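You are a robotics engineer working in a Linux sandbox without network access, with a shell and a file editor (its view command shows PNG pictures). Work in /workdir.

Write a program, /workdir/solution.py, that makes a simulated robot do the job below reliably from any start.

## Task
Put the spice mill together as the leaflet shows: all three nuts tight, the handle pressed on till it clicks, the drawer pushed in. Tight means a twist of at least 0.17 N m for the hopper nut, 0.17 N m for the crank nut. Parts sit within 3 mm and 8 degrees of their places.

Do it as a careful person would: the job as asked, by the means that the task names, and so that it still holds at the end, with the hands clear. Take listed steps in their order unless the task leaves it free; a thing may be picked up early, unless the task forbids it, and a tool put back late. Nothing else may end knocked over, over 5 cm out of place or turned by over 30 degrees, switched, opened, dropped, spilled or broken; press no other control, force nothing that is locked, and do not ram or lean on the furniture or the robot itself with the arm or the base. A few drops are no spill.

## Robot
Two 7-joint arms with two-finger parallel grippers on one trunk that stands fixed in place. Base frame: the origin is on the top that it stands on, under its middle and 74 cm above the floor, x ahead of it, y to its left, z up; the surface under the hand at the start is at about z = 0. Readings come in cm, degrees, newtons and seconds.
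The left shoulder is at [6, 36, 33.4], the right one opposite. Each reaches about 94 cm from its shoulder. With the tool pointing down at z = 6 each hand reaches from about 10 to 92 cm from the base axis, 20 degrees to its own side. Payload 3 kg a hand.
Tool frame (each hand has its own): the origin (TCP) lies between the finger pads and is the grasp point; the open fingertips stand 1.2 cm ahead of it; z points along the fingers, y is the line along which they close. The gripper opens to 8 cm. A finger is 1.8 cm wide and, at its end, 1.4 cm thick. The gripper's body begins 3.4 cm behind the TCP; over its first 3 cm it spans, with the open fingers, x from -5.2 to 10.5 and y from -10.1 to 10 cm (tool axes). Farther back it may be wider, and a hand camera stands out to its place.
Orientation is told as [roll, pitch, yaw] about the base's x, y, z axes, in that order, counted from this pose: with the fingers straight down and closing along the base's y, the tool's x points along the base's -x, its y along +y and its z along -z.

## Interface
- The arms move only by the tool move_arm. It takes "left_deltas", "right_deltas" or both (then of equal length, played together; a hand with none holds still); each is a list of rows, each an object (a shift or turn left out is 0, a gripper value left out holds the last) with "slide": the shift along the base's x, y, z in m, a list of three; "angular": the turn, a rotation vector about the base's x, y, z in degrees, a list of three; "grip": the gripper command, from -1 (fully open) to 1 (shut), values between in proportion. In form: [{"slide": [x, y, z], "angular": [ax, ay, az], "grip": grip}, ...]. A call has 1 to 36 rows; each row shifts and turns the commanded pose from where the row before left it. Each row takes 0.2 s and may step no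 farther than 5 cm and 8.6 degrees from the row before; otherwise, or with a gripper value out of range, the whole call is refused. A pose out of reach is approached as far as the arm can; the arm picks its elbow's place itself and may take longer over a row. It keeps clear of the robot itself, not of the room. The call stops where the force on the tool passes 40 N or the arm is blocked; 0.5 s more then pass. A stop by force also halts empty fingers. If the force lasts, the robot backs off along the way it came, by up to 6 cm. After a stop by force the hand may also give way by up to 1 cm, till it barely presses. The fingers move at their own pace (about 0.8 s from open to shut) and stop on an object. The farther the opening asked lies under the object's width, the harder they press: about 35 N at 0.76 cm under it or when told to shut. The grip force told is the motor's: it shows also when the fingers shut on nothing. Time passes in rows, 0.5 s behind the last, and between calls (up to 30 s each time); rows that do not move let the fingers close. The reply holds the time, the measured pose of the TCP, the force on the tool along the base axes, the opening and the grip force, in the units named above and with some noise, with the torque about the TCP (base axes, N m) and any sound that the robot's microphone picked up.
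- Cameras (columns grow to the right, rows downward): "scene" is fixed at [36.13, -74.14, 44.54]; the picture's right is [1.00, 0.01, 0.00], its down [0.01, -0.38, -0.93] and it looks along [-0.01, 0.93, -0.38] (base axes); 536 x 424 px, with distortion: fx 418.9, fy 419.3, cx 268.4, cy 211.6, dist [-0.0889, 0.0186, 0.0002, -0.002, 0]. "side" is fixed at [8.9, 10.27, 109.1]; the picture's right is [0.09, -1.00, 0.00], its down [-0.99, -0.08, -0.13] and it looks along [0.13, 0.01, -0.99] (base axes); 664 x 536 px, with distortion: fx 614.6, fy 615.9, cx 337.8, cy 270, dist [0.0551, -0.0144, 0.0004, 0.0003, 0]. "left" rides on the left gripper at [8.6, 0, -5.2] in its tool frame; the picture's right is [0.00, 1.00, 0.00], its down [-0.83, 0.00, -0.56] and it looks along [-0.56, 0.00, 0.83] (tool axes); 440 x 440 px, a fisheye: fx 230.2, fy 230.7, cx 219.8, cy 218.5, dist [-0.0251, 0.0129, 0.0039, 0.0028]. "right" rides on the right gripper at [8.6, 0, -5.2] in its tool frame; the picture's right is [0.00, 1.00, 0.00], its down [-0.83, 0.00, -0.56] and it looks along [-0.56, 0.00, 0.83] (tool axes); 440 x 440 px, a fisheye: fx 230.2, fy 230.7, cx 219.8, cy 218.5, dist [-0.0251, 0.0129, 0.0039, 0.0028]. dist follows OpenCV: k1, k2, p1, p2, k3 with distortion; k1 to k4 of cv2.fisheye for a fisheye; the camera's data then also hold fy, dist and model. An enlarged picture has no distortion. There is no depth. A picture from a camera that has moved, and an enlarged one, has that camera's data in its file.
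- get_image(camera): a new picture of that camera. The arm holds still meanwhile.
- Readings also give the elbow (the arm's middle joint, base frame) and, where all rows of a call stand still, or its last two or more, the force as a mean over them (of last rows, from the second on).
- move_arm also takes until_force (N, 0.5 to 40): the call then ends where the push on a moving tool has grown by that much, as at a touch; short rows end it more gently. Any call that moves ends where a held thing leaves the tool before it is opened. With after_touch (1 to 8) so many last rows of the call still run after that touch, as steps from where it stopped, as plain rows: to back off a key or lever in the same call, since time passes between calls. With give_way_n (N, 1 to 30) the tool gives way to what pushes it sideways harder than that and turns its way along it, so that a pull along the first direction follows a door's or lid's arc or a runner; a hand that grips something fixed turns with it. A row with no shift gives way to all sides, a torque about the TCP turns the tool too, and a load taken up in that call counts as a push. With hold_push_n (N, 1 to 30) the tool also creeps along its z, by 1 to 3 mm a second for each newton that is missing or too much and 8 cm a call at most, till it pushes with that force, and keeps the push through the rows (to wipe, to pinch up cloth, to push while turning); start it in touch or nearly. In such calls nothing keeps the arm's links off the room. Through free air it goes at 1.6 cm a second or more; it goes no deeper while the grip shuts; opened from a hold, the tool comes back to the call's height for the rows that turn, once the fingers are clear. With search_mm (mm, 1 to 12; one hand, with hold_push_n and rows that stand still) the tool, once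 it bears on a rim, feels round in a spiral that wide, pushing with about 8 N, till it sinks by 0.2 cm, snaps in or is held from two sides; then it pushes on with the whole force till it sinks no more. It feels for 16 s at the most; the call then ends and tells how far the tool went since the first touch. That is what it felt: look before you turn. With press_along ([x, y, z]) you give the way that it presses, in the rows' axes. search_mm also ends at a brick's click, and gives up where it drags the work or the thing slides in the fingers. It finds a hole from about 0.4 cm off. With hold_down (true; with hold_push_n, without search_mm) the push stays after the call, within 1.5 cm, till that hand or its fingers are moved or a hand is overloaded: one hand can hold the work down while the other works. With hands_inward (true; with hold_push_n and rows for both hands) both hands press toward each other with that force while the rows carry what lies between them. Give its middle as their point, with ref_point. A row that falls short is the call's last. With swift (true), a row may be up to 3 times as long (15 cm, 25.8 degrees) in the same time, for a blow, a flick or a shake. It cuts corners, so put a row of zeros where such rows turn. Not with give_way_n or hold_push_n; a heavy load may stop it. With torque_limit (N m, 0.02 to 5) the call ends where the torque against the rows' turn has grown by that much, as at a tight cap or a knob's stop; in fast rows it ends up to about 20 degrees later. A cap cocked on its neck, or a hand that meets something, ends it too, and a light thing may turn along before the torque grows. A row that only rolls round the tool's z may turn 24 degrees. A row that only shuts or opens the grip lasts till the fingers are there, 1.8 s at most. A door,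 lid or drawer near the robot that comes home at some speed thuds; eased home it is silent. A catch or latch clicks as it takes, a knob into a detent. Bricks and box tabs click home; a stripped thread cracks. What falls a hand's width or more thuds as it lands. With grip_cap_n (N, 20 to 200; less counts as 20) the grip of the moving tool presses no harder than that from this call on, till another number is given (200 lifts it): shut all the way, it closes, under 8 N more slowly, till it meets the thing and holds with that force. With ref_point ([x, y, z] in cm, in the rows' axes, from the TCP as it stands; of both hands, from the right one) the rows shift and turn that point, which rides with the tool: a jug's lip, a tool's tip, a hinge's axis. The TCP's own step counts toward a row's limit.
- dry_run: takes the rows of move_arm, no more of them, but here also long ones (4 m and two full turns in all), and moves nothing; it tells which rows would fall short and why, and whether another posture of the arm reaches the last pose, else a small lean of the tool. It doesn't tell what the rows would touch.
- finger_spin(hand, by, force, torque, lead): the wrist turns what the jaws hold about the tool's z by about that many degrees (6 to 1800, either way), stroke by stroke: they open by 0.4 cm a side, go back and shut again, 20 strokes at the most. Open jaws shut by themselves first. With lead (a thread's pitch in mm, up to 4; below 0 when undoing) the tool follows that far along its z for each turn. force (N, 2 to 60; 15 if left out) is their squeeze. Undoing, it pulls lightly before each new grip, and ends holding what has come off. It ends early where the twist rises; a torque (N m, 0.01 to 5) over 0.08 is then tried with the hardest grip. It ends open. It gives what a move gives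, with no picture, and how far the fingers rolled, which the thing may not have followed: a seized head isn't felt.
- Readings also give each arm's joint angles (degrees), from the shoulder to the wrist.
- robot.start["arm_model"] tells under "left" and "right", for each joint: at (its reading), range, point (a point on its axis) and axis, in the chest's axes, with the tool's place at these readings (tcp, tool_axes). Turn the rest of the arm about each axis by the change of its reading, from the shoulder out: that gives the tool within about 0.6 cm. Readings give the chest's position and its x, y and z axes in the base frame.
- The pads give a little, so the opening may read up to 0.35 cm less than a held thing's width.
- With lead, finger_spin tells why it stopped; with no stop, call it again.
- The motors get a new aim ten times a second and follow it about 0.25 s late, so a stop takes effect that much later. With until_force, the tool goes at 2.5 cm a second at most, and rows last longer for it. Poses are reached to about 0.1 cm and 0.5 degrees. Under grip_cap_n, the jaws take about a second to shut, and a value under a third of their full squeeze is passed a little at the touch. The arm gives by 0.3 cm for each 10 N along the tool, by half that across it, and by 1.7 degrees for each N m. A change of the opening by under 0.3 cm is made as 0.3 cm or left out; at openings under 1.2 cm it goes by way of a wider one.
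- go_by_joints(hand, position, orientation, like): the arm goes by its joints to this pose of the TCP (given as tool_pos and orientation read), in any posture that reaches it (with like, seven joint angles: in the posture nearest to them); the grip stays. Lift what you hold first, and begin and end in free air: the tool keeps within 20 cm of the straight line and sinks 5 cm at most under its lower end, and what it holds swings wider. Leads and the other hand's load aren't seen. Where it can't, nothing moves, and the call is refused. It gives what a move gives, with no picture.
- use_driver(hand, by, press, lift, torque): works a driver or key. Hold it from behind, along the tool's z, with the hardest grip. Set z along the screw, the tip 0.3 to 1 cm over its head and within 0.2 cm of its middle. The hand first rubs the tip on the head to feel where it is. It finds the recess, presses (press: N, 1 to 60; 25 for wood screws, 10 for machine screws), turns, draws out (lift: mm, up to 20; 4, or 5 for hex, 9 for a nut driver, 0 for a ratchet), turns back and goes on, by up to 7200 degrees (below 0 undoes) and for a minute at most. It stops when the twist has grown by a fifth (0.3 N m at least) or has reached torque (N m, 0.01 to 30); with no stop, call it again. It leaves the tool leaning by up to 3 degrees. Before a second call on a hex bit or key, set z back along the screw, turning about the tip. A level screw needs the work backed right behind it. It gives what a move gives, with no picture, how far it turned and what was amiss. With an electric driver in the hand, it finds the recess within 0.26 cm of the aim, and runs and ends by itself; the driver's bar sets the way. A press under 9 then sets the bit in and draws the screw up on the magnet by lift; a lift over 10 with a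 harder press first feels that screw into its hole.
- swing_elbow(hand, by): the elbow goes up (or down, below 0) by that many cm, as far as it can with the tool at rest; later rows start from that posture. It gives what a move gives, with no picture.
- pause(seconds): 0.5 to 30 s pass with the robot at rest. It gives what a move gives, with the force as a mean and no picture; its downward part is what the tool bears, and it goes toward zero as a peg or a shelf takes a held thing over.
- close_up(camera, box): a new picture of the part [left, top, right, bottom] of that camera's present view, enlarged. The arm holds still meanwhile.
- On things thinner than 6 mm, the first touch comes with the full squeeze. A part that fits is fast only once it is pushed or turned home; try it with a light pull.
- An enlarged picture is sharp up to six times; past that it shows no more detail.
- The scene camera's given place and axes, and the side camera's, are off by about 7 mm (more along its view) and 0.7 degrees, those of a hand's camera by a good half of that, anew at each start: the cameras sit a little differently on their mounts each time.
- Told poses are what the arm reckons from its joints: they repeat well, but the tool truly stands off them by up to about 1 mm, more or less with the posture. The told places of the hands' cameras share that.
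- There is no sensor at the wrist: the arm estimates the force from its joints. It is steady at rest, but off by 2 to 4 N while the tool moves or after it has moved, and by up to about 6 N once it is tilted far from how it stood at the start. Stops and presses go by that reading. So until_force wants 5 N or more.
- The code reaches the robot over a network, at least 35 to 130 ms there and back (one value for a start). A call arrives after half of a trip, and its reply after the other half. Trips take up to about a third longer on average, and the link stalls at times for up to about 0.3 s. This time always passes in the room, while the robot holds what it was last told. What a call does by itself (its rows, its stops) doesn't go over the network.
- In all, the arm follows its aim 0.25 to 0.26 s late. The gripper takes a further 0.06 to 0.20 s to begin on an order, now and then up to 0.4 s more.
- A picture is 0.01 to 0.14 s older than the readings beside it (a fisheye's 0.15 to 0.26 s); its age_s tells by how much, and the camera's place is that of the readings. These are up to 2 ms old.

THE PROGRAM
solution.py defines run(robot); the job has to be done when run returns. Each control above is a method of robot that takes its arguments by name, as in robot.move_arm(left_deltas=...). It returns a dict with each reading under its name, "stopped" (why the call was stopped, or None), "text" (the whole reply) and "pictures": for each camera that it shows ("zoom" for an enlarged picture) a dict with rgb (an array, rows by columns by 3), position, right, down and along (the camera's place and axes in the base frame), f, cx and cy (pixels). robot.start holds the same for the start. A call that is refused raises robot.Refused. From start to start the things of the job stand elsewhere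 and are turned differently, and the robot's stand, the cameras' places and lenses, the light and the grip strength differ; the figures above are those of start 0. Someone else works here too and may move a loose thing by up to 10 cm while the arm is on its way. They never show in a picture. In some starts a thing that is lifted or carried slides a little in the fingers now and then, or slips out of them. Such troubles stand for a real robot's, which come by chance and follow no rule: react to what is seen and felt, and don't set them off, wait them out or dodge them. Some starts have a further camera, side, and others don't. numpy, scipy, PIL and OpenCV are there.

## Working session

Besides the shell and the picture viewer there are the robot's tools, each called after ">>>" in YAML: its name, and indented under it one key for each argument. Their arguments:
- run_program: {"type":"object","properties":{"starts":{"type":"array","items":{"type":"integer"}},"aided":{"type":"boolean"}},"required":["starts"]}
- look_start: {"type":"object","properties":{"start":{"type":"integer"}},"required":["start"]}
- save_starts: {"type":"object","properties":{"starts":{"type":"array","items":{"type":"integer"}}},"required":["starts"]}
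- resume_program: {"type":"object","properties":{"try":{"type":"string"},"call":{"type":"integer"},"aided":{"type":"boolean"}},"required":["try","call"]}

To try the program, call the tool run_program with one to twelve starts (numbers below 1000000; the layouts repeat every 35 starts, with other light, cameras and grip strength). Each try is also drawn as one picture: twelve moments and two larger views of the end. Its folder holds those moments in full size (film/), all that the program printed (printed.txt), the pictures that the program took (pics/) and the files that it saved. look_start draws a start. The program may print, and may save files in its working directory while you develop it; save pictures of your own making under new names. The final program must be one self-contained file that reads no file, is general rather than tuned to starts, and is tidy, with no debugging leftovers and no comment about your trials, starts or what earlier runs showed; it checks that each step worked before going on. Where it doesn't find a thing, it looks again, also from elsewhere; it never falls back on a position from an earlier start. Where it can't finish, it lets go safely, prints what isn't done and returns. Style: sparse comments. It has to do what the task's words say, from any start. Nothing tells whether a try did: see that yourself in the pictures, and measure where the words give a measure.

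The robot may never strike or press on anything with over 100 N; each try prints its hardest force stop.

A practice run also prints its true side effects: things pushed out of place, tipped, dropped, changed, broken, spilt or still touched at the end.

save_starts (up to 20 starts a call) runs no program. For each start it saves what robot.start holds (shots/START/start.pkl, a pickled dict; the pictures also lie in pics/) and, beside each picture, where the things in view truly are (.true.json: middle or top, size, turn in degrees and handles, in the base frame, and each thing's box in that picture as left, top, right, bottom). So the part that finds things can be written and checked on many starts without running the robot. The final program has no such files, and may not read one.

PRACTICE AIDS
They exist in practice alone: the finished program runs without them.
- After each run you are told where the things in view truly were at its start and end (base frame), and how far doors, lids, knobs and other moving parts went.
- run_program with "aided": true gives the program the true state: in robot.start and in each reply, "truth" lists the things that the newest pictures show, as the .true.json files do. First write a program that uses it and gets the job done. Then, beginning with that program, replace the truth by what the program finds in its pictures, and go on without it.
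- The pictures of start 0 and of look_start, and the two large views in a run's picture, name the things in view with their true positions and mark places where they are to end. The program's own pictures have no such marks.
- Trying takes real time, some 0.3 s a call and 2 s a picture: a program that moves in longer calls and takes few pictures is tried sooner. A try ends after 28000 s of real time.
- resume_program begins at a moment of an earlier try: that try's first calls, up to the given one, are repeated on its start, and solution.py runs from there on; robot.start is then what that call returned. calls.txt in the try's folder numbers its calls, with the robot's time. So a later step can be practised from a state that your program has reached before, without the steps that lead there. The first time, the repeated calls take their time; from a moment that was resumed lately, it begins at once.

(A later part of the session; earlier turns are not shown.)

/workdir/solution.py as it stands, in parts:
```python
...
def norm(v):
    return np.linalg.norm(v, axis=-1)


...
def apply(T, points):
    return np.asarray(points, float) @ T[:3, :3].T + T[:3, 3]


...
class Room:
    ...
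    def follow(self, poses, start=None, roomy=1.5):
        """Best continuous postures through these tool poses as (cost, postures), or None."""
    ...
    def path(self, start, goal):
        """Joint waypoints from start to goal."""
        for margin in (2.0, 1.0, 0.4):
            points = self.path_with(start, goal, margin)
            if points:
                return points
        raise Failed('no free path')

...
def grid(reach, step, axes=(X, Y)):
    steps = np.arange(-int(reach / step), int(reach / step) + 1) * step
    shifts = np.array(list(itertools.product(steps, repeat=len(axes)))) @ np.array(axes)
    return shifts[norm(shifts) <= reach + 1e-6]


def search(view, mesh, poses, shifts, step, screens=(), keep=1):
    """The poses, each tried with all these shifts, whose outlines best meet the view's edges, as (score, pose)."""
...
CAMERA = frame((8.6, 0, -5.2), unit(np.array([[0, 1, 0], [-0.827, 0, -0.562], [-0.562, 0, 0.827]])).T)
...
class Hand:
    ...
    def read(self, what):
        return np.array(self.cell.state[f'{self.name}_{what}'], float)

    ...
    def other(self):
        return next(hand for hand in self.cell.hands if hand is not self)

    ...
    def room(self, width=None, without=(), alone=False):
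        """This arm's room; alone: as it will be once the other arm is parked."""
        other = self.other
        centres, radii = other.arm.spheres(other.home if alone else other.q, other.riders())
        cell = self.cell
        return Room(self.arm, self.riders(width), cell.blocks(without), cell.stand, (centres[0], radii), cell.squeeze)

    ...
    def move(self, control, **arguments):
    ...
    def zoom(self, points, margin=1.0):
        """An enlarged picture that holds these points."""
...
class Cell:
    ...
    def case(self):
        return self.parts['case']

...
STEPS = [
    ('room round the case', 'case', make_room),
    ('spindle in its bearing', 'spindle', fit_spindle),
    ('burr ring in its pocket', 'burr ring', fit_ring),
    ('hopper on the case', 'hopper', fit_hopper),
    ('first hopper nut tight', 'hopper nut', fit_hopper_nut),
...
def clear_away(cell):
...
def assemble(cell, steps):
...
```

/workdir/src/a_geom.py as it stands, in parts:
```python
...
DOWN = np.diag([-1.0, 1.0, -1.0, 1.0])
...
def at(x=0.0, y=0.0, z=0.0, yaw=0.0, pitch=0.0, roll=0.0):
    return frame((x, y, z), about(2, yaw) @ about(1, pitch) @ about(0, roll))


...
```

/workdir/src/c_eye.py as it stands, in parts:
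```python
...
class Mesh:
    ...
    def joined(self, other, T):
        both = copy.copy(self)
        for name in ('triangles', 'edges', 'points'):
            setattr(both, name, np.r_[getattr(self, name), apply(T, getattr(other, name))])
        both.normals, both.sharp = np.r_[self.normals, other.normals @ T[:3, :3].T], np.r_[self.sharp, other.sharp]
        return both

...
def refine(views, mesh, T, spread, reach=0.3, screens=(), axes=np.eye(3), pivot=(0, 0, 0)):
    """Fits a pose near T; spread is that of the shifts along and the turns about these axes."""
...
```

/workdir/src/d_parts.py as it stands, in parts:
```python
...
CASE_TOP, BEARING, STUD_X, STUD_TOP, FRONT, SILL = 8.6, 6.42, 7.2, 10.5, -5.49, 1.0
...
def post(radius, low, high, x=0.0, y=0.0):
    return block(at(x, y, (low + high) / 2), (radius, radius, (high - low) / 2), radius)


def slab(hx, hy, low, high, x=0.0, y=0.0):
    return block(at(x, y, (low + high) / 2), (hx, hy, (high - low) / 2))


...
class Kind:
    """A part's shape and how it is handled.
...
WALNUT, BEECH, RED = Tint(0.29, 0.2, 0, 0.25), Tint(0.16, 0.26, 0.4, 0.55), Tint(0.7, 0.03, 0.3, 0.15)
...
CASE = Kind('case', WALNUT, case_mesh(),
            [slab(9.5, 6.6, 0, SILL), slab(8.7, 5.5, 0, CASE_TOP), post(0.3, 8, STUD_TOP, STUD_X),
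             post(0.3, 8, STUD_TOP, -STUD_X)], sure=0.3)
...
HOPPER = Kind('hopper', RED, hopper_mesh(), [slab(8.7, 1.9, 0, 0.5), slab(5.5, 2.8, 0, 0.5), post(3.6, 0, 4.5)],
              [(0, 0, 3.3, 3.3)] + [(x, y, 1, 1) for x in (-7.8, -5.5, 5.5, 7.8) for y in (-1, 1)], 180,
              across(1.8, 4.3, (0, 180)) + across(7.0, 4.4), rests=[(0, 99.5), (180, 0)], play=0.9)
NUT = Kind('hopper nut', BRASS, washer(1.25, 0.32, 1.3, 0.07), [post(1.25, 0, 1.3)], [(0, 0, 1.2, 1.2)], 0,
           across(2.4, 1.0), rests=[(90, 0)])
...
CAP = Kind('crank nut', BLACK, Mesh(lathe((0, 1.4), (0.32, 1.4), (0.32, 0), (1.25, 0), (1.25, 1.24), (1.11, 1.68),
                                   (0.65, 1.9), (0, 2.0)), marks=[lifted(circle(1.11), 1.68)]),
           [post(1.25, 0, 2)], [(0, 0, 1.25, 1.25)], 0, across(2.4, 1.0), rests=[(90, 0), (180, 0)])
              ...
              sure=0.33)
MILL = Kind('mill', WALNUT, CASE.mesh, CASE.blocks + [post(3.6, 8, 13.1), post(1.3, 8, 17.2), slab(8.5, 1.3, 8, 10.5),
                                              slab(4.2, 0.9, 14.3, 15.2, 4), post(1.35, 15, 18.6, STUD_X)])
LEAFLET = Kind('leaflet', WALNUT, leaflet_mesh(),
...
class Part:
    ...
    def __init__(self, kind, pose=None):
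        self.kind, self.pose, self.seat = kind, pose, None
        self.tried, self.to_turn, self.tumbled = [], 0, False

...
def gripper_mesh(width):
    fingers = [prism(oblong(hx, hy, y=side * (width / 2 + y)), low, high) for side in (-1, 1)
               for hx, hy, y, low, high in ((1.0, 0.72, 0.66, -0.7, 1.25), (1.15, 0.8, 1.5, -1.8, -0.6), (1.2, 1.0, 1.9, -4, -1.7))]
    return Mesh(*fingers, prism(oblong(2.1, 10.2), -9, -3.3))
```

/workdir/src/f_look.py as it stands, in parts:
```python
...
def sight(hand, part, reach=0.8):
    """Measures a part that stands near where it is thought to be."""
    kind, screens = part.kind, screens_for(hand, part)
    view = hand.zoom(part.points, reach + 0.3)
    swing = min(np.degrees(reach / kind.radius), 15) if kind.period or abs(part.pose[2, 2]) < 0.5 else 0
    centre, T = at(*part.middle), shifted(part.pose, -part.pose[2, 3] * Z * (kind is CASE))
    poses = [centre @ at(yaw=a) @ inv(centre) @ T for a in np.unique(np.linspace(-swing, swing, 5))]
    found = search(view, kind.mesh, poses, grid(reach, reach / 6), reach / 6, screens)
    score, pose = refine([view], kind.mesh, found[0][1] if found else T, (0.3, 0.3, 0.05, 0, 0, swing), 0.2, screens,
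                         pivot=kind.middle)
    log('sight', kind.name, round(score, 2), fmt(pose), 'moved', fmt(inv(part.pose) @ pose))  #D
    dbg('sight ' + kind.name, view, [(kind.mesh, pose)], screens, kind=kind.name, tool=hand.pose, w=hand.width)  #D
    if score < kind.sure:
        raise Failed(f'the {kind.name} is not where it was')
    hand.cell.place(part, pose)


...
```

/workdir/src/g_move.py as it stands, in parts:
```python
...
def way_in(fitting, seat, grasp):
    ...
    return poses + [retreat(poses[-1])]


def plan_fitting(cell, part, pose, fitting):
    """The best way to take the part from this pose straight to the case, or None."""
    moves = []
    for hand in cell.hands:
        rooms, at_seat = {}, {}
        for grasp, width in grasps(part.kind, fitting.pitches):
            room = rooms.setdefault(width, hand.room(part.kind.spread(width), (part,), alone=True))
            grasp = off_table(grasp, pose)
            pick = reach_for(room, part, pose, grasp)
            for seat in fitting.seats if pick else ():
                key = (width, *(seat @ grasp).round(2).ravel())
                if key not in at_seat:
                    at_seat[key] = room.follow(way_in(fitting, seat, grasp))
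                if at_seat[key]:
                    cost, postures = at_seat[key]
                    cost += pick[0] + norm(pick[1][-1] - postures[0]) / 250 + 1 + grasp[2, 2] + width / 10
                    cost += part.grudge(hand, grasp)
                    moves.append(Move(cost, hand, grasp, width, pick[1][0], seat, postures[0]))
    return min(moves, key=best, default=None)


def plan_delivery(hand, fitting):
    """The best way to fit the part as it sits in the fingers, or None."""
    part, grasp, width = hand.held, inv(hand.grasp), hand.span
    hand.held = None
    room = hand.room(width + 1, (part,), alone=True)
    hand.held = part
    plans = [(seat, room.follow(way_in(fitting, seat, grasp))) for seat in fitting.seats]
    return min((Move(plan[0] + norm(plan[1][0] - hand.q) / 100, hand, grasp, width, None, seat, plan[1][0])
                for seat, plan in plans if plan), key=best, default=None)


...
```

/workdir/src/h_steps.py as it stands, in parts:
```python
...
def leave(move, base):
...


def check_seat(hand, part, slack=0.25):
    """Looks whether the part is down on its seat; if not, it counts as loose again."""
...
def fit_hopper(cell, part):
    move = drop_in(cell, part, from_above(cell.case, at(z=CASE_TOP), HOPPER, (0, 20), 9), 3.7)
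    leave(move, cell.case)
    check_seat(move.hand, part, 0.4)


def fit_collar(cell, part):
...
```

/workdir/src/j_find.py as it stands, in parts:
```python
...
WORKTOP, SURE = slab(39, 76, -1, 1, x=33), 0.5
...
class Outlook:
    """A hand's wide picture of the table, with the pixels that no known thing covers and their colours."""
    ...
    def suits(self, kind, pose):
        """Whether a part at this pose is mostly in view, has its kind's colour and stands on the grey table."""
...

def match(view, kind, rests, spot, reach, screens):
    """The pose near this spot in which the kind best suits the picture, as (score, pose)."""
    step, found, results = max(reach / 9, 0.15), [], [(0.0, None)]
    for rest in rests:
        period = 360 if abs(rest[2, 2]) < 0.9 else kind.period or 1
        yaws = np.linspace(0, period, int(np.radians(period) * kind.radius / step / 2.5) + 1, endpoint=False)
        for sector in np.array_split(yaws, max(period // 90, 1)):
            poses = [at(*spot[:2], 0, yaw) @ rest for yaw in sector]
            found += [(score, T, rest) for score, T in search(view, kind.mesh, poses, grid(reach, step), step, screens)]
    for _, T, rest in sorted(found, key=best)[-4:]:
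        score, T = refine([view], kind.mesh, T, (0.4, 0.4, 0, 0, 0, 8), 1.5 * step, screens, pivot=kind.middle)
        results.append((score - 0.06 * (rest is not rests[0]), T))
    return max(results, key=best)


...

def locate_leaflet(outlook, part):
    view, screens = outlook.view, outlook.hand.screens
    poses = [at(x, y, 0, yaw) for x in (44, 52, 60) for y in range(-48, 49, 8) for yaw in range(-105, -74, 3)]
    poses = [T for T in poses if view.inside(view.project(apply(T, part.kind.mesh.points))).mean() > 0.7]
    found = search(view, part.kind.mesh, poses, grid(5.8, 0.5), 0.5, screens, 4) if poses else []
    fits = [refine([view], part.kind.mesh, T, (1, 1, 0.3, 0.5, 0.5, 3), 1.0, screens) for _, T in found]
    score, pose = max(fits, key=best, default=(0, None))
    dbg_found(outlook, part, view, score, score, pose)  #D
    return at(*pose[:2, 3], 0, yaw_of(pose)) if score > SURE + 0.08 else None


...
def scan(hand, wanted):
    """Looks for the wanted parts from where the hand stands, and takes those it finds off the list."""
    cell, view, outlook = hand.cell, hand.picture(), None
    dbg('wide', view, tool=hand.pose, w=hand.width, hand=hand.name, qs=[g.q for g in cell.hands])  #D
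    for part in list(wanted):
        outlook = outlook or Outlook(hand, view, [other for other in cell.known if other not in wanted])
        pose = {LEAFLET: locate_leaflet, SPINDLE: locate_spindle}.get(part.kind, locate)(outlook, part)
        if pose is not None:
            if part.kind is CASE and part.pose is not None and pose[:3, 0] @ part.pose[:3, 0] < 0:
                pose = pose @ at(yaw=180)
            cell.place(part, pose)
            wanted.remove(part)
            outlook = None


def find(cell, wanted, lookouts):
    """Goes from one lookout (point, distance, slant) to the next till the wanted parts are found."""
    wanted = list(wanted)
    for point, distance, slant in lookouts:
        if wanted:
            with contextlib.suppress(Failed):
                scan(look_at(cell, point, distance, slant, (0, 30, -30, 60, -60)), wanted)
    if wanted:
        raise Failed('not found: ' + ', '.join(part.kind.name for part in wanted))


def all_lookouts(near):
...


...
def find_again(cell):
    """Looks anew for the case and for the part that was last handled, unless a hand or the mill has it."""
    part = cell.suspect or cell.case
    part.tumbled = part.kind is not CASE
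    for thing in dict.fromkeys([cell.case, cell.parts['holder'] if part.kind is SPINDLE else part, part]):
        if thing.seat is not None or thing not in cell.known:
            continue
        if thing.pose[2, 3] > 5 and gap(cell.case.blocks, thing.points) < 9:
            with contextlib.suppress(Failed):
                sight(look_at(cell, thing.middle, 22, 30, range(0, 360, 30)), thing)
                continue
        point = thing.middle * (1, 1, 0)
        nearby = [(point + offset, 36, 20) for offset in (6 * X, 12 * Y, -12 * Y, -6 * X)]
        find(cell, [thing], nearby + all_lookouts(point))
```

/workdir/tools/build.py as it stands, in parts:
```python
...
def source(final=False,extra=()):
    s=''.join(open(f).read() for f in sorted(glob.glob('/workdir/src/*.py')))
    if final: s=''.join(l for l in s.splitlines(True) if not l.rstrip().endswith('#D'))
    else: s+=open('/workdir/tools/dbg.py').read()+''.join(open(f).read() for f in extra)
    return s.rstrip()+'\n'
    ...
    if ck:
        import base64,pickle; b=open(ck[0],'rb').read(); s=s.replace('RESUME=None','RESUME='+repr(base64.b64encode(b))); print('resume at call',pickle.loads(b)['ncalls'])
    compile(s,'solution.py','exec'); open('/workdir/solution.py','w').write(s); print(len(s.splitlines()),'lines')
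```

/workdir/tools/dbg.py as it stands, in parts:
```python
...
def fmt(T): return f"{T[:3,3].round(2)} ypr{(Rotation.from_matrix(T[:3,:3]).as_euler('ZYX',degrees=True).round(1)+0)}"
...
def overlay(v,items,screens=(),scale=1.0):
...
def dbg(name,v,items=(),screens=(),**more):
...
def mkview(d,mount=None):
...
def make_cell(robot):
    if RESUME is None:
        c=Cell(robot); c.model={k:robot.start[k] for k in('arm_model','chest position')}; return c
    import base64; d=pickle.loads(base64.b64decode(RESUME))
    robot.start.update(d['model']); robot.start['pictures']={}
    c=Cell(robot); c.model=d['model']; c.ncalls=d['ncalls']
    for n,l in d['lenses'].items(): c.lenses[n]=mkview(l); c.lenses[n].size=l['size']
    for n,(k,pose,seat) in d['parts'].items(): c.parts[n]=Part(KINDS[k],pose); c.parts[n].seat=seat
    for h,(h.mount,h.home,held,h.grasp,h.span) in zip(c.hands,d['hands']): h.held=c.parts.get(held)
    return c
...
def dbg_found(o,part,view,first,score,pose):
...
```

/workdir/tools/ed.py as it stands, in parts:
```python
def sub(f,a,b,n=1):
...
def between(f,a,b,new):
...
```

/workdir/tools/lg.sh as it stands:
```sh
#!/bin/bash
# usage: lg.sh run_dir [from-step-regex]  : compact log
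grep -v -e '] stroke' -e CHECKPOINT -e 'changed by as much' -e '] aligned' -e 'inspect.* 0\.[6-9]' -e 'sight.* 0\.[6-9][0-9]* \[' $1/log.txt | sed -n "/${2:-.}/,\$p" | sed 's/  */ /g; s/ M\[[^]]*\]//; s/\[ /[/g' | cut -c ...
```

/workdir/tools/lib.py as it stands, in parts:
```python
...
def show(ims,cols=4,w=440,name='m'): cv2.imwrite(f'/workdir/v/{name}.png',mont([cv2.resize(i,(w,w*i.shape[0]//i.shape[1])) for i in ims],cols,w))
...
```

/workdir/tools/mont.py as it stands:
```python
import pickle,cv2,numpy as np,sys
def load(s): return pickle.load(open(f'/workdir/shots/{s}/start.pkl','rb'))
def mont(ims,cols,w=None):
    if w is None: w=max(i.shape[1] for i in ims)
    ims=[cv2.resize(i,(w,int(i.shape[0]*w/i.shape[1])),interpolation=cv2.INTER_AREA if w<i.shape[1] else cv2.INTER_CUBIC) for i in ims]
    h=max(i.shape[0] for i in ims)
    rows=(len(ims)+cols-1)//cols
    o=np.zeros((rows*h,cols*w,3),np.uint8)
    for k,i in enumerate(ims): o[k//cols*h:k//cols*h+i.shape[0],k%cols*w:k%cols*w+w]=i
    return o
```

```bash
cd /workdir && tools/lg.sh runs/037_start0 'SURVEY' 170 | head -90; grep 'found case' runs/037_start0/log.txt | cut -c1-120 | head -20
```

```text
[77s #83] SURVEY ['hopper 0.7 1', 'crank nut 0.5 0', 'burr ring 0.5 0']
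[78s #84] STEP room round the case
[80s #85] STEP spindle in its bearing
[80s #85] fit plan spindle left 0.36 1.0 [-0. -0. 8.] ypr[0. 0. 0.]
[90s #94] gripped pos[41.51, 27.21, 8.72] o[0.2, 0.0, 8.8] F[0.1, -1.1, -0.3] w0.95 g35.3
[102s #110] lowered [-0.03 0.01 -0.13] pos[34.26, 10.69, 13.32] o[-0.2, -1.0, 2.0] F[0.2, 0.2, 1.5] w0.95 g34.9
[105s #113] offset spindle 0.7 [-0.07 0.09 -0.2 ] ypr[-0.5 0.2 0.3]
[105s #114] TRUE burr spindle rel [0.1 -0. 10.8] yaw -3 tilt 0 [5.4, 16.2]
[106s #115] STEP burr ring in its pocket
[106s #115] shift burr ring right 2.76 [17.25 17.38 2.05] ypr[-20.2 30. 0. ] [32. -32. 0.] ypr[30. 0. 0.]
[125s #130] gripped pos[16.75, 17.26, 1.89] o[-0.1, 29.8, -20.6] F[0.9, 0.3, 1.1] w4.2 g35.6
[136s #139] put pos[32.15, -31.95, 2.01] o[-1.3, 29.8, -0.6] F[-0.2, 1.1, -0.4] w4.2 g34.9
[138s #141] fit plan burr ring right 2.17 4.2 [0.21 0.12 2. ] ypr[30. 45. 0.]
[146s #149] gripped pos[32.11, -31.72, 1.9] o[0.1, 45.2, 59.3] F[0.0, 2.2, 3.0] w4.2 g35.3
[147s #151] inspect burr ring 0.53 change [0. 0.06 0.1 ] ypr[0.1 0.3 0. ] err 0.2 tilt 0/0
[152s #157] inspect burr ring 0.58 change [0.02 -0.02 0.03] ypr[0.5 -0.5 0.2] err 0.2 tilt 0/1
[159s #164] lowered [-0.07 -0.03 -0.1 ] pos[34.46, 10.96, 10.1] o[0.1, 44.7, 61.3] F[1.2, 0.4, 2.7] w4.2 g34.4
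[161s #167] offset burr ring 0.73 [-0.13 0.05 -0.24] ypr[0.1 -0.3 0. ]
[161s #168] TRUE burr ring rel [0. 0. 8.2] yaw -1 tilt 0 [7.0, 9.4]
[162s #169] STEP hopper on the case
[162s #169] fit plan hopper right 2.75 7.0 [-0.02 -0.12 4.73] ypr[-100. 20. 0.]
[173s #178] gripped pos[22.66, 42.05, 4.57] o[-0.2, 19.9, -32.1] F[0.7, -0.5, -0.5] w6.97 g34.5
[189s #194] lowered [-0.04 -0.04 -0.14] pos[34.31, 10.71, 13.17] o[-0.4, 21.0, -9.4] F[0.6, 0.2, 0.2] w6.97 g35.1
[192s #197] offset hopper 0.85 [0.01 0.03 -0.01] ypr[0.3 -0.2 -0.6]
[192s #198] TRUE mill hopper rel [-0. -0.1 10.9] yaw -180 tilt 0 [8.6, 13.1]
[193s #199] STEP first hopper nut tight
[193s #199] fit plan hopper nut left 1.76 2.4 [0. 0. 1.35] ypr[-160. 0. 0.]
[209s #215] gripped pos[20.7, -9.95, 1.24] o[-0.5, 0.0, -162.3] F[1.2, -0.3, -1.2] w2.38 g35.2
[213s #220] sight case 0.59 [34.32 10.71 -0.09] ypr[-88.5 0. 0. ] moved [0.07 0.09 -0.04] ypr[0.5 0. 0. ]
[214s #223] sight case 0.42 [34.16 11.01 0. ] ypr[-87.8 0. 0. ] moved [-0.3 -0.15 0.09] ypr[0.7 0. 0. ]
[219s #229] lowered [0.09 -0.02 0.64] pos[34.52, 3.87, 11.72] o[-0.1, 0.0, -107.8] F[1.5, 0.4, -0.2] w2.38 g35.7
[223s #230] move_arm says ['the left tool went since the first touch: [0.04, -0.23, -0.8]', 'stopped in row 5 (left hand): it sank and bears again, or is held from two si
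[223s #230] felt [0.1 -0.26 -0.14] pos[34.53, 3.63, 10.94] o[-0.1, 0.0, -107.8] F[1.9, 0.0, -0.4] w2.38 g34.6
[226s #233] offset hopper nut 0.84 [-0.2 -0.19 0.5 ] ypr[0.2 -0.4 -0.1]
[226s #234] TRUE hopper nut rel [7.2 0.07 10.4 ] yaw 119 tilt 0 [9.7, 11.0]
[364s #307] twists [0.05 0.02 0. -0.03 -0.11 -0.02 -0.06 -0.13 -0.08 0.01 -0.01 -0.05] -0.03 3.36
[376s #320] twists [0.19 0.13 0.06 0.13 0.29 0.38 0.3 0.16 0.05 -0.05 0.02 0.28] 0.16 2.38
[378s #324] offset hopper nut 0.76 [0.08 0.02 -0.08] ypr[0.1 0.1 0.3]
[378s #325] TRUE hopper nut rel [7.2 -0.03 9.7 ] yaw 92 tilt 0 [9.1, 10.4]
[380s #326] STEP second hopper nut tight
[380s #326] fit plan hopper nut right 1.68 2.4 [-0. -0. 1.35] ypr[140. 0. 0.]
[389s #335] gripped pos[46.45, 0.43, 1.25] o[-0.1, 0.0, 136.3] F[1.1, -1.0, 3.1] w2.38 g35.3
[394s #342] sight case 0.48 [34.13 10.49 -0.03] ypr[-89.8 0. 0. ] moved [0.13 -0.15 0. ] ypr[-0.1 0. 0. ]
[397s #347] sight case 0.45 [34.1 10.49 -0.01] ypr[-89.7 0. 0. ] moved [-0. -0.03 0.02] ypr[0.1 0. 0. ]
[401s #350] lowered [0.05 0.18 -0. ] pos[34.08, 17.86, 11.05] o[-0.4, 0.7, 110.5] F[2.1, 2.9, 1.0] w2.38 g35.3
[403s #353] offset hopper nut 0.79 [-0.18 0.14 0.42] ypr[0.1 0. -0.6]
[403s #354] TRUE hopper nut rel [-7.2 -0.07 10.4 ] yaw 7 tilt 0 [9.7, 11.0]
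[539s #430] twists [-0.08 -0.01 -0.06 -0.09 -0.05 0.02 -0.04 -0.07 0.05 -0.05 0.03 -0.07] -0.03 3.39
[550s #443] twists [0.19 -0.01 0.36 0.2 0.17 0.06 0.11 -0.04 0.21 0.22 0.25 0.26] 0.16 2.41
[552s #447] offset hopper nut 0.76 [0.11 -0.06 -0.15] ypr[0.6 0.1 -0.1]
[552s #448] TRUE hopper nut rel [-7.2 0.05 9.7 ] yaw -16 tilt 0 [9.1, 10.4]
[553s #449] STEP collar on the spindle
[553s #449] fit plan collar right 3.52 2.35 [-0.11 -0.04 1.59] ypr[-160. 20. 0.]
[579s #464] gripped pos[47.67, 11.9, 1.55] o[-0.1, 19.8, -160.6] F[1.2, 0.0, 0.6] w2.24 g34.8
[597s #484] lowered [0.05 0.07 0.09] pos[34.06, 10.71, 14.67] o[-0.4, 19.2, 171.4] F[-0.5, -0.5, 4.0] w2.24 g35.4
[600s #487] offset collar 0.8 [0.03 0.02 0.1 ] ypr[-0.1 0.3 -0.1]
[600s #488] TRUE spindle collar rel [0. 0. 13.7] yaw -44 tilt 0 [13.1, 14.2]
[601s #489] STEP crank on the square
[605s #494] square 0.49 -4.4
[605s #494] fit plan crank right 2.22 1.78 [1.6 -0. 1.35] ypr[180. 0. 0.]
[616s #505] gripped pos[46.41, -18.5, 1.28] o[0.2, 0.0, 74.1] F[0.3, 0.2, -0.4] w1.74 g34.9
[627s #518] lowered [0.02 0.05 1.91] pos[34.14, 9.38, 17.5] o[0.2, 0.0, 86.9] F[0.9, 0.8, 1.3] w1.74 g34.7
[632s #519] move_arm says ['the right tool went since the first touch: [-0.05, -0.31, -1.91]', 'stopped in row 5 (right hand): it sank and bears again, or is held from tw
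[632s #519] felt [-0.01 -0.31 -0.03] pos[34.11, 9.02, 15.56] o[-0.1, -0.8, 87.0] F[0.1, 1.3, -0.2] w1.74 g35.1
[635s #522] TRUE mill crank rel [3.79 -0.33 14.9 ] yaw -4 tilt 11 [12.8, 17.0]
[636s #523] STEP crank nut tight
[636s #523] fit plan crank nut left 1.34 2.4 [0. 0. 1.35] ypr[-120. 0. 0.]
[646s #529] MOVED crank nut 7.8 [2.1, -20.5, 1.0] -2.0 0 [[9.0, -17.0, 7.0], [36.0, -48.0, 42.0]]
[646s #531] sight crank nut 0.02 [8.89 -17.41 -0. ] ypr[1.4 0. 0. ] moved [-0.12 -0.63 -0. ] ypr[0. 0. 0.]
[646s #531] FAILED the crank nut is not where it was
[725s #616] FAILED not found: case
[805s #704] FAILED not found: case
[890s #792] FAILED not found: case
[974s #880] FAILED not found: case
[1057s #968] FAILED not found: case
[1140s #1056] FAILED not found: case
[8s #11] found case 0.79 0.58 True [1.   0.88 0.98] RIGHT off 0.2 turned 180 [34. 11.]
```

```bash
cd /workdir && cat tools/x_3.py; ls runs/037_start0 | grep -v '^d[0-9]' | tr '\n' ' '; ls runs/037_start0/*far_case*.png runs/037_start0/*sight_case*.png | tr '\n' ' ' | sed 's#runs/037_start0/##g'; python3 tools/m.py runs/037_start0 4 400 1 'd*far_case' 'd04*sight_case' 'd05*sight_case'
```

```text
def ny(c):
    c.call('get_image',camera='scene'); th=DBG['truth']
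    return [t['yaw'] for t in th if t['name']=='hopper nut' and t['centre'][2]>8][0]-[t['yaw'] for t in th if t['name']=='spice mill case'][0]
def run(robot):
    c=make_cell(robot); nut=c.parts['hopper nut']; DBG['watch']=False
    hand,strokes=choose_turner(c,nut); over_nut(hand,strokes); mid,sw=strokes[1],strokes[3]; M=hand.name+'_moment'
    hand.line(mid,1.); hand.line(mid@at(yaw=sw),1,8); log('start',ny(c))
    hand.play([{'grip':1}]+roll(60,15)); log('undone',ny(c))
    out=[]; y0=yaw_of(hand.pose)
    for i in range(40):
        r=hand.play(roll(-2,2.1)); out.append((r[M][2],hand.width,wrap(yaw_of(hand.pose)-y0+2*i+2),ny(c) if i>12 and i%2 else 0))
    out=np.array(out); log('M',out[:,0].round(2)); log('w',out[:,1]); log('lag',out[:,2].round(1)); log('yaw',out[:,3])
    for step in (5,15,15,15,22,22,22,22):
        hand.grip(3.4); hand.line(mid@at(yaw=-sw),1,8); r=hand.play([{'grip':1}]+roll(-2*sw,step)); log('stroke',step,r[M],ny(c))
    hand.grip(3.4); hand.line(mid,1,8)
    for t in (.17,.3,.5):
        r=c.call('finger_spin',hand=hand.name,by=90,force=60,torque=t,lead=1); log('spin',t,ny(c))
    hand.grip(3.4); hand.line(back(hand.pose,5))
calls.txt ck_1.pkl ck_2.pkl ck_3.pkl ck_4.pkl ck_5.pkl ck_6.pkl ck_7.pkl ck_8.pkl ck_cal.pkl film film.png log.txt pics printed.txt solution.py d004_far_case.png d005_sight_case.png d026_sight_case.png d028_sight_case.png d036_sight_case.png d038_sight_case.png d043_sight_case.png d045_sight_case.png d050_sight_case.png d052_sight_case.png d055_sight_case.png d056_sight_case.png d060_sight_case.png d062_sight_case.png d065_sight_case.png d066_sight_case.png d070_sight_case.png d072_sight_case.png d078_sight_case.png d080_sight_case.png 
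```

View /workdir/v/m.png

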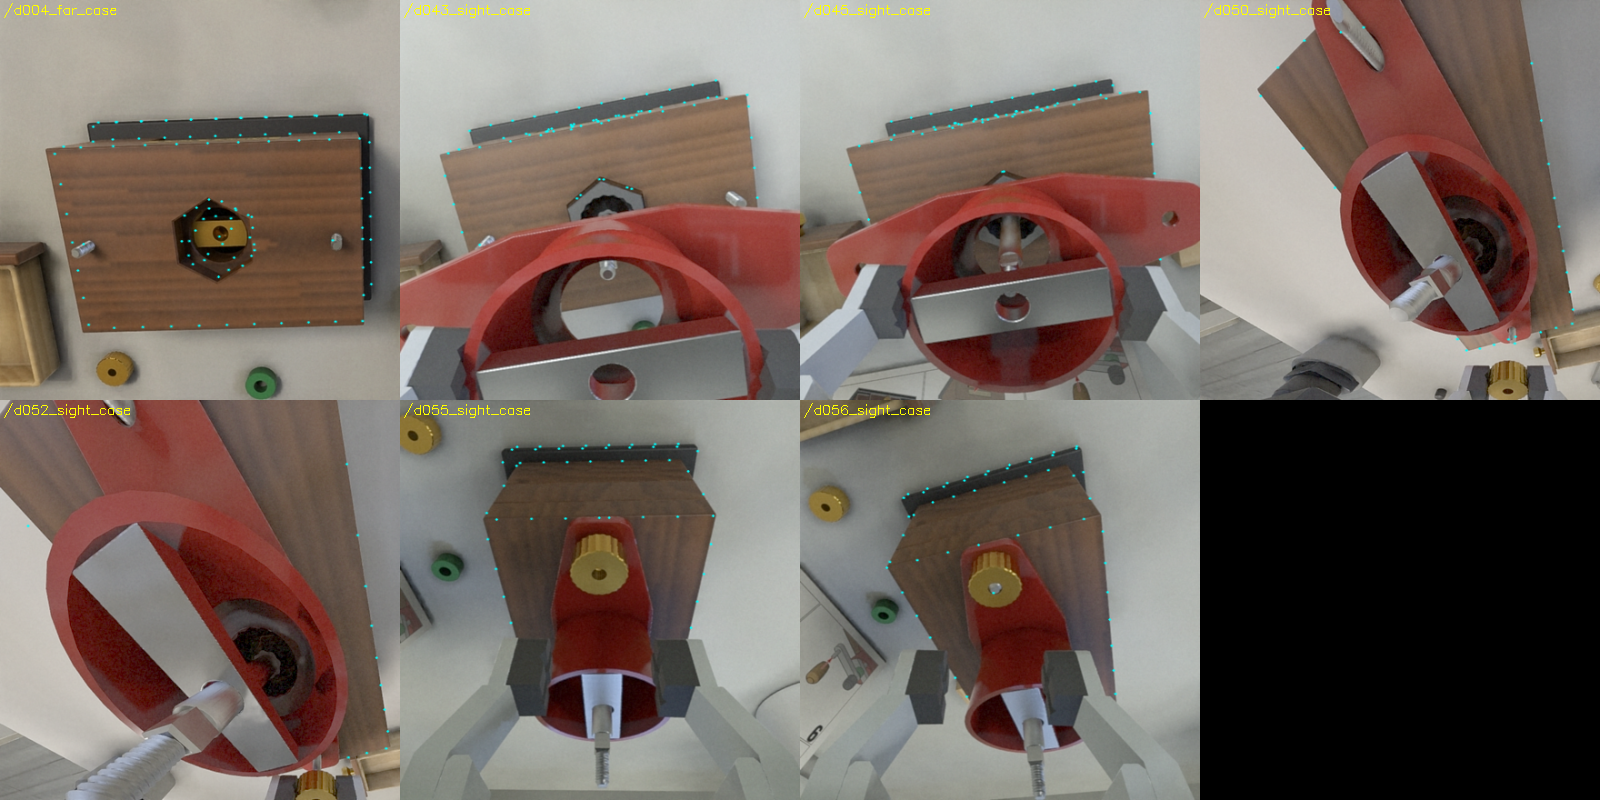

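```bash
cd /workdir/tools && cat > t_r.py <<'EOF'
from lib import *
J=CASE.mesh.joined(HOPPER.mesh,at(z=CASE_TOP))
ims=[]
for f in sorted(glob.glob('/workdir/runs/037_start0/d0[5-8]*sight_case.pkl')):
    d=pickle.load(open(f,'rb')); v=mkview(d); T0=at(34.3,10.7,0,-88.5)
    scr=[(gripper_mesh(d['w']),d['tool'])]
    if d['w']<2.5 and d['w']>2: scr.append((NUT.mesh,d['tool']@DOWN@at(z=-1.3)))
    s,T=refine([v],J,T0,(.3,.3,.05,0,0,3.6),.2,scr,pivot=CASE.middle)
    s2,T2=refine([v],J,T,(.3,.3,.05,0,0,3.6),.2,scr,pivot=CASE.middle)
    print(f[-20:-15],'old',fmt(d['poses'][0]),'new',round(s,2),fmt(T),round(s2,2),fmt(T2))
    ims.append(overlay(v,[(J,T2)],scr))
show(ims[:8],4,400)
EOF
OMP_NUM_THREADS=1 python3 t_r.py
```

```text
/d050 old [34.32 10.71 -0.09] ypr[-88.5   0.    0. ] new 0.74 [34.31 10.74 -0.1 ] ypr[-88.4   0.    0. ] 0.72 [34.31 10.75 -0.12] ypr[-88.4   0.    0. ]
/d052 old [34.16 11.01  0.  ] ypr[-87.8   0.    0. ] new 0.35 [34.24 10.71  0.01] ypr[-89.   0.   0.] 0.35 [34.24 10.72  0.01] ypr[-89.   0.   0.]
/d055 old [34.35 10.75 -0.07] ypr[-89.4   0.    0. ] new 0.65 [34.33 10.73 -0.09] ypr[-89.1   0.    0. ] 0.67 [34.34 10.78 -0.13] ypr[-89.2   0.    0. ]
/d056 old [34.27 10.62 -0.03] ypr[-89.7   0.    0. ] new 0.67 [34.29 10.62  0.01] ypr[-89.7   0.    0. ] 0.67 [34.29 10.62  0.01] ypr[-89.7   0.    0. ]
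/d060 old [34.13 10.49 -0.03] ypr[-89.8   0.    0. ] new 0.73 [34.17 10.62 -0.11] ypr[-89.6   0.    0. ] 0.76 [34.16 10.61 -0.14] ypr[-89.5   0.    0. ]
/d062 old [34.1  10.49 -0.01] ypr[-89.7   0.    0. ] new 0.61 [34.17 10.69 -0.13] ypr[-89.4   0.    0. ] 0.7 [34.16 10.68 -0.15] ypr[-89.5   0.    0. ]
/d065 old [34.21 10.66 -0.08] ypr[-88.9   0.    0. ] new 0.63 [34.2  10.63 -0.12] ypr[-89.   0.   0.] 0.65 [34.2  10.61 -0.16] ypr[-89.   0.   0.]
/d066 old [34.16 10.78 -0.07] ypr[-87.9   0.    0. ] new 0.64 [34.16 10.77 -0.08] ypr[-87.8   0.    0. ] 0.65 [34.15 10.74 -0.13] ypr[-87.9   0.    0. ]
/d070 old [34.15 10.77 -0.06] ypr[-88.9   0.    0. ] new 0.74 [34.16 10.77 -0.06] ypr[-88.9   0.    0. ] 0.74 [34.15 10.77 -0.09] ypr[-88.9   0.    0. ]
/d072 old [34.14 10.71 -0.08] ypr[-88.7   0.    0. ] new 0.73 [34.14 10.73 -0.07] ypr[-88.7   0.    0. ] 0.74 [34.14 10.74 -0.11] ypr[-88.8   0.    0. ]
/d078 old [34.09 10.77 -0.09] ypr[-88.9   0.    0. ] new 0.61 [34.08 10.77 -0.09] ypr[-88.9   0.    0. ] 0.61 [34.08 10.78 -0.14] ypr[-88.9   0.    0. ]
/d080 old [34.19 10.81 -0.08] ypr[-88.9   0.    0. ] new 0.6 [34.16 10.81 -0.06] ypr[-88.8   0.    0. ] 0.61 [34.16 10.82 -0.09] ypr[-88.8   0.    0. ]
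```

View /workdir/v/m.png

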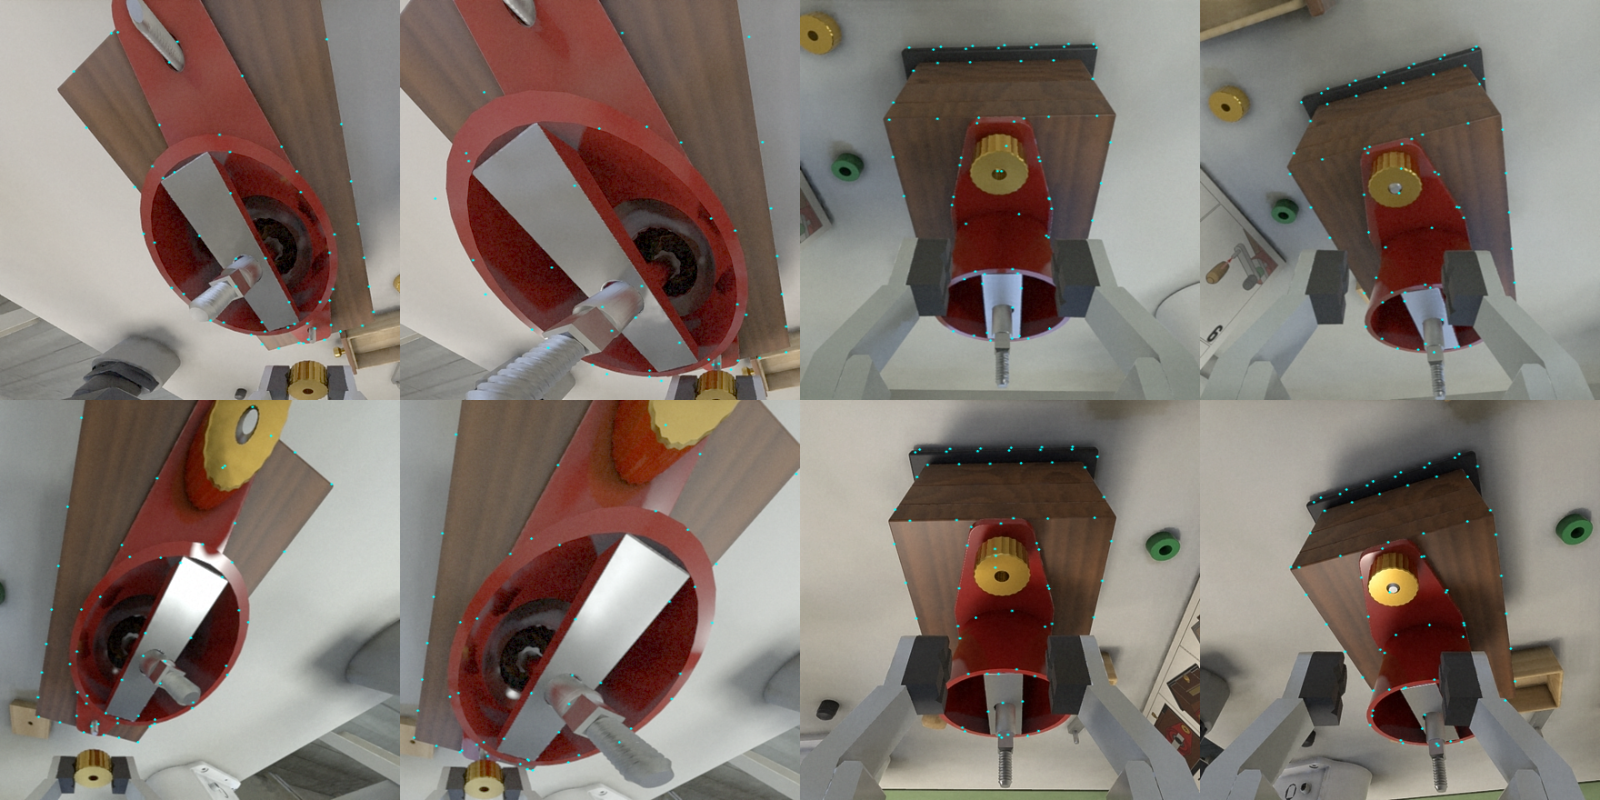

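```bash
cd /workdir/tools && cat > /tmp/e.py <<'EOF'
import sys; sys.path.insert(0,'/workdir/tools')
from ed import *
sub('d_parts.py',"""MILL = Kind('mill', WALNUT, CASE.mesh, CASE.blocks + [post(3.6, 8, 13.1), post(1.3, 8, 17.2), slab(8.5, 1.3, 8, 10.5),
                                              slab(4.2, 0.9, 14.3, 15.2, 4), post(1.35, 15, 18.6, STUD_X)])""",
"""MILL = Kind('mill', WALNUT, CASE.mesh.joined(HOPPER.mesh, at(z=CASE_TOP)),
            CASE.blocks + [post(3.6, 8, 13.1), post(1.3, 8, 17.2), slab(8.5, 1.3, 8, 10.5),
                           slab(4.2, 0.9, 14.3, 15.2, 4), post(1.35, 15, 18.6, STUD_X)])""")
sub('d_parts.py',"        self.kind, self.pose, self.seat = kind, pose, None\n","        self.kind, self.mesh, self.pose, self.seat = kind, kind.mesh, pose, None\n")
sub('f_look.py',"found = search(view, kind.mesh, poses, grid(reach, reach / 6)","found = search(view, part.mesh, poses, grid(reach, reach / 6)")
sub('f_look.py',"refine([view], kind.mesh, found[0][1] if found","refine([view], part.mesh, found[0][1] if found")
sub('f_look.py',"dbg('sight ' + kind.name, view, [(kind.mesh, pose)]","dbg('sight ' + kind.name, view, [(part.mesh, pose)]")
sub('h_steps.py',"""HOPPER, (0, 20), 9), 3.7)
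    leave(move, cell.case)
    check_seat(move.hand, part, 0.4)
""","""HOPPER, (0, 20), 9), 3.7)
    leave(move, cell.case)
    check_seat(move.hand, part, 0.4)
    cell.case.mesh = MILL.mesh
""")
sub('g_move.py',"""def plan_fitting(cell""","""def plan_way_in(room, fitting, seat, grasp):
    \"\"\"Cost and postures for the way in, or None; looking across the mill at an outlying seat costs more.\"\"\"
    poses = way_in(fitting, seat, grasp)
    plan = room.follow(poses)
    aside = norm((poses[0] @ CAMERA - fitting.base.pose)[:2, 3]) if norm(seat[:2, 3]) > 6 else np.inf
    return plan and (plan[0] + max(0, 2 - aside / 6), plan[1])


def plan_fitting(cell""")
sub('g_move.py',"at_seat[key] = room.follow(way_in(fitting, seat, grasp))","at_seat[key] = plan_way_in(room, fitting, seat, grasp)")
sub('g_move.py',"plans = [(seat, room.follow(way_in(fitting, seat, grasp))) for","plans = [(seat, plan_way_in(room, fitting, seat, grasp)) for")
between('j_find.py',"def match(view","def locate_leaflet",'''def match(view, part, spot, reach, screens):
    """The pose near this spot in which the part best suits the picture, as (score, pose)."""
    kind, rests = part.kind, part.rests
    step, found, results = max(reach / 9, 0.15), [], [(0.0, None)]
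    for rest in rests:
        period = 360 if abs(rest[2, 2]) < 0.9 else kind.period or 1
        yaws = np.linspace(0, period, int(np.radians(period) * kind.radius / step / 2.5) + 1, endpoint=False)
        for sector in np.array_split(yaws, max(period // 90, 1)):
            poses = [at(*spot[:2], 0, yaw) @ rest for yaw in sector]
            found += [(score, T, rest) for score, T in search(view, part.mesh, poses, grid(reach, step), step, screens)]
    for _, T, rest in sorted(found, key=best)[-4:]:
        score, T = refine([view], part.mesh, T, (0.4, 0.4, 0, 0, 0, 8), 1.5 * step, screens, pivot=kind.middle)
        results.append((score - 0.06 * (rest is not rests[0]), T))
    return max(results, key=best)


def locate(outlook, part):
    """Tries the likeliest places for the part in enlarged pictures; returns its pose, or None."""
    hand, kind = outlook.hand, part.kind
    spots = [*outlook.spots(kind), *([] if part.pose is None else [part.middle])]
    guesses = [match(outlook.view, part, spot, 0.5 * kind.radius + 0.6, hand.screens) for spot in spots]
    guesses = [guess for guess in guesses if guess[0] > 0.35 and outlook.suits(kind, guess[1])]
    for first, pose in sorted(guesses, key=best, reverse=True)[:3]:
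        view = hand.zoom(apply(pose, part.mesh.points), 1.5)
        score, pose = match(view, part, apply(pose, kind.middle), 1.3, hand.screens)
        dbg_found(outlook, part, view, first, score, pose)  #D
        if score > SURE - 0.1 * (kind is CASE) and outlook.suits(kind, pose):
            return pose


''')
sub('j_find.py',"""        outlook = outlook or Outlook(hand, view, [other for other in cell.known if other not in wanted])
""","""        known = [other for other in cell.known if (other if other.seat is None else cell.case) not in wanted]
        outlook = outlook or Outlook(hand, view, known)
""")
sub('j_find.py',"""        find(cell, [thing], nearby + all_lookouts(point))""","""        with contextlib.suppress(Failed):
            find(cell, [thing], nearby + all_lookouts(point))""")
EOF
python3 /tmp/e.py && python3 - <<'EOF'
s=open('/workdir/tools/dbg.py').read()
s=s.replace("""    for h,(h.mount""","""    if c.parts['hopper'].seat is not None: c.case.mesh=MILL.mesh
    for p in c.parts.values():
        if p.kind in(NUT,CAP) and p.seat is not None: p.to_turn=0
    for h,(h.mount""")
open('/workdir/tools/dbg.py','w').write(s)
EOF
cat > x_5.py <<'EOF'
def run(robot):
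    cell=make_cell(robot); steps=STEPS[FIRST:]
    try: assemble(cell,steps)
    except Failed as why: print(f'stopping: {why}')
    clear_away(cell)
    print('not done:',[t for t,_,_ in steps])
EOF
sed -i "s/print('resume at call'/s=s.replace('FIRST:',(re.findall(r'ck_(\\\\d+)',ck[0]) or ['0'])[0]+':'); print('resume at call'/" build.py; cd ..; python3 tools/build.py tools/x_5.py runs/037_start0/ck_8.pkl; grep -n 'steps=STEPS' solution.py
```

```text
resume at call 523
2341 lines
2337:    cell=make_cell(robot); steps=STEPS[8:]
```

>>> resume_program:
  try: "runs/037_start0"
  call: 523
  aided: true

```text
start 0: the program ran to its end; ended at 1369 s after 546 calls; force stops 7, the hardest at 63 N; side effects: sm drawer is still touched; picture: runs/038_start0/film.png
truly, at the start (base frame, cm): spice mill case middle [34.4, 10.7, 5.3], turned -88.0 degrees; burr spindle middle [41.6, 27.1, 6.2], turned -83.0 degrees; burr ring middle [16.7, 17.1, 1.2], turned -110.0 degrees; mill hopper middle [22.7, 42.0, 2.3], turned 69.0 degrees; spindle collar middle [47.8, 11.7, 0.6], turned -104.0 degrees; mill crank middle [46.0, -20.5, 1.2], turned -106.0 degrees; mill drawer middle [40.5, -8.6, 1.9], turned -89.0 degrees; hopper nut middle [20.6, -10.0, 0.7], turned -23.0 degrees; hopper nut middle [46.5, 0.2, 0.7], turned -53.0 degrees; crank nut middle [8.8, -17.2, 1.0], turned -4.0 degrees; crank handle middle [24.1, -18.5, 1.3], turned 155.0 degrees; mill leaflet middle [62.6, -0.7, 13.3], turned -86.0 degrees; spindle holder middle [41.6, 27.1, 0.9], turned -83.0 degrees
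truly, at the end (base frame, cm): spice mill case middle [34.2, 10.6, 5.3], turned -88.0 degrees; burr spindle middle [34.2, 10.6, 10.8], turned -94.0 degrees; burr ring middle [34.2, 10.6, 8.2], turned -89.0 degrees; mill hopper middle [34.2, 10.6, 10.9], turned 92.0 degrees; spindle collar middle [34.2, 10.6, 13.7], turned 143.0 degrees; mill crank middle [34.3, 6.9, 15.5], turned -89.0 degrees; mill drawer middle [19.7, 16.0, 2.4], turned -102.0 degrees; hopper nut middle [34.4, 3.4, 9.7], turned 4.0 degrees; hopper nut middle [34.0, 17.8, 9.7], turned -104.0 degrees; crank nut middle [34.2, 10.5, 16.1], turned -22.0 degrees; crank handle middle [34.3, 3.3, 16.8], turned -99.0 degrees; spindle holder middle [41.5, 27.2, 0.9], turned -83.0 degrees; mill leaflet middle [62.6, -0.7, 13.3], turned -86.0 degrees
trying again: the fingers missed the crank nut
trying again: the fingers missed the crank nut
trying again: the right hand did not get there: stopped in row 1 (right hand): the force on the tool passed its limit at 40 N (the readings are from after the stop); the commanded pose is now the measured one
trying again: the fingers missed the crank nut
trying again: the case is not where it was
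trying again: the case is not where it was
trying again: the case is not where it was
trying again: the case is not where it was
trying again: the case is not where it was
trying again: the case is not where it was
trying again: the left arm was stopped: stopped (left hand): the force on the tool passed its limit at 50 N (the readings are from after the stop); the commanded pose is now the measured one
stopping: too many tries
not done: ['drawer pushed in']
```

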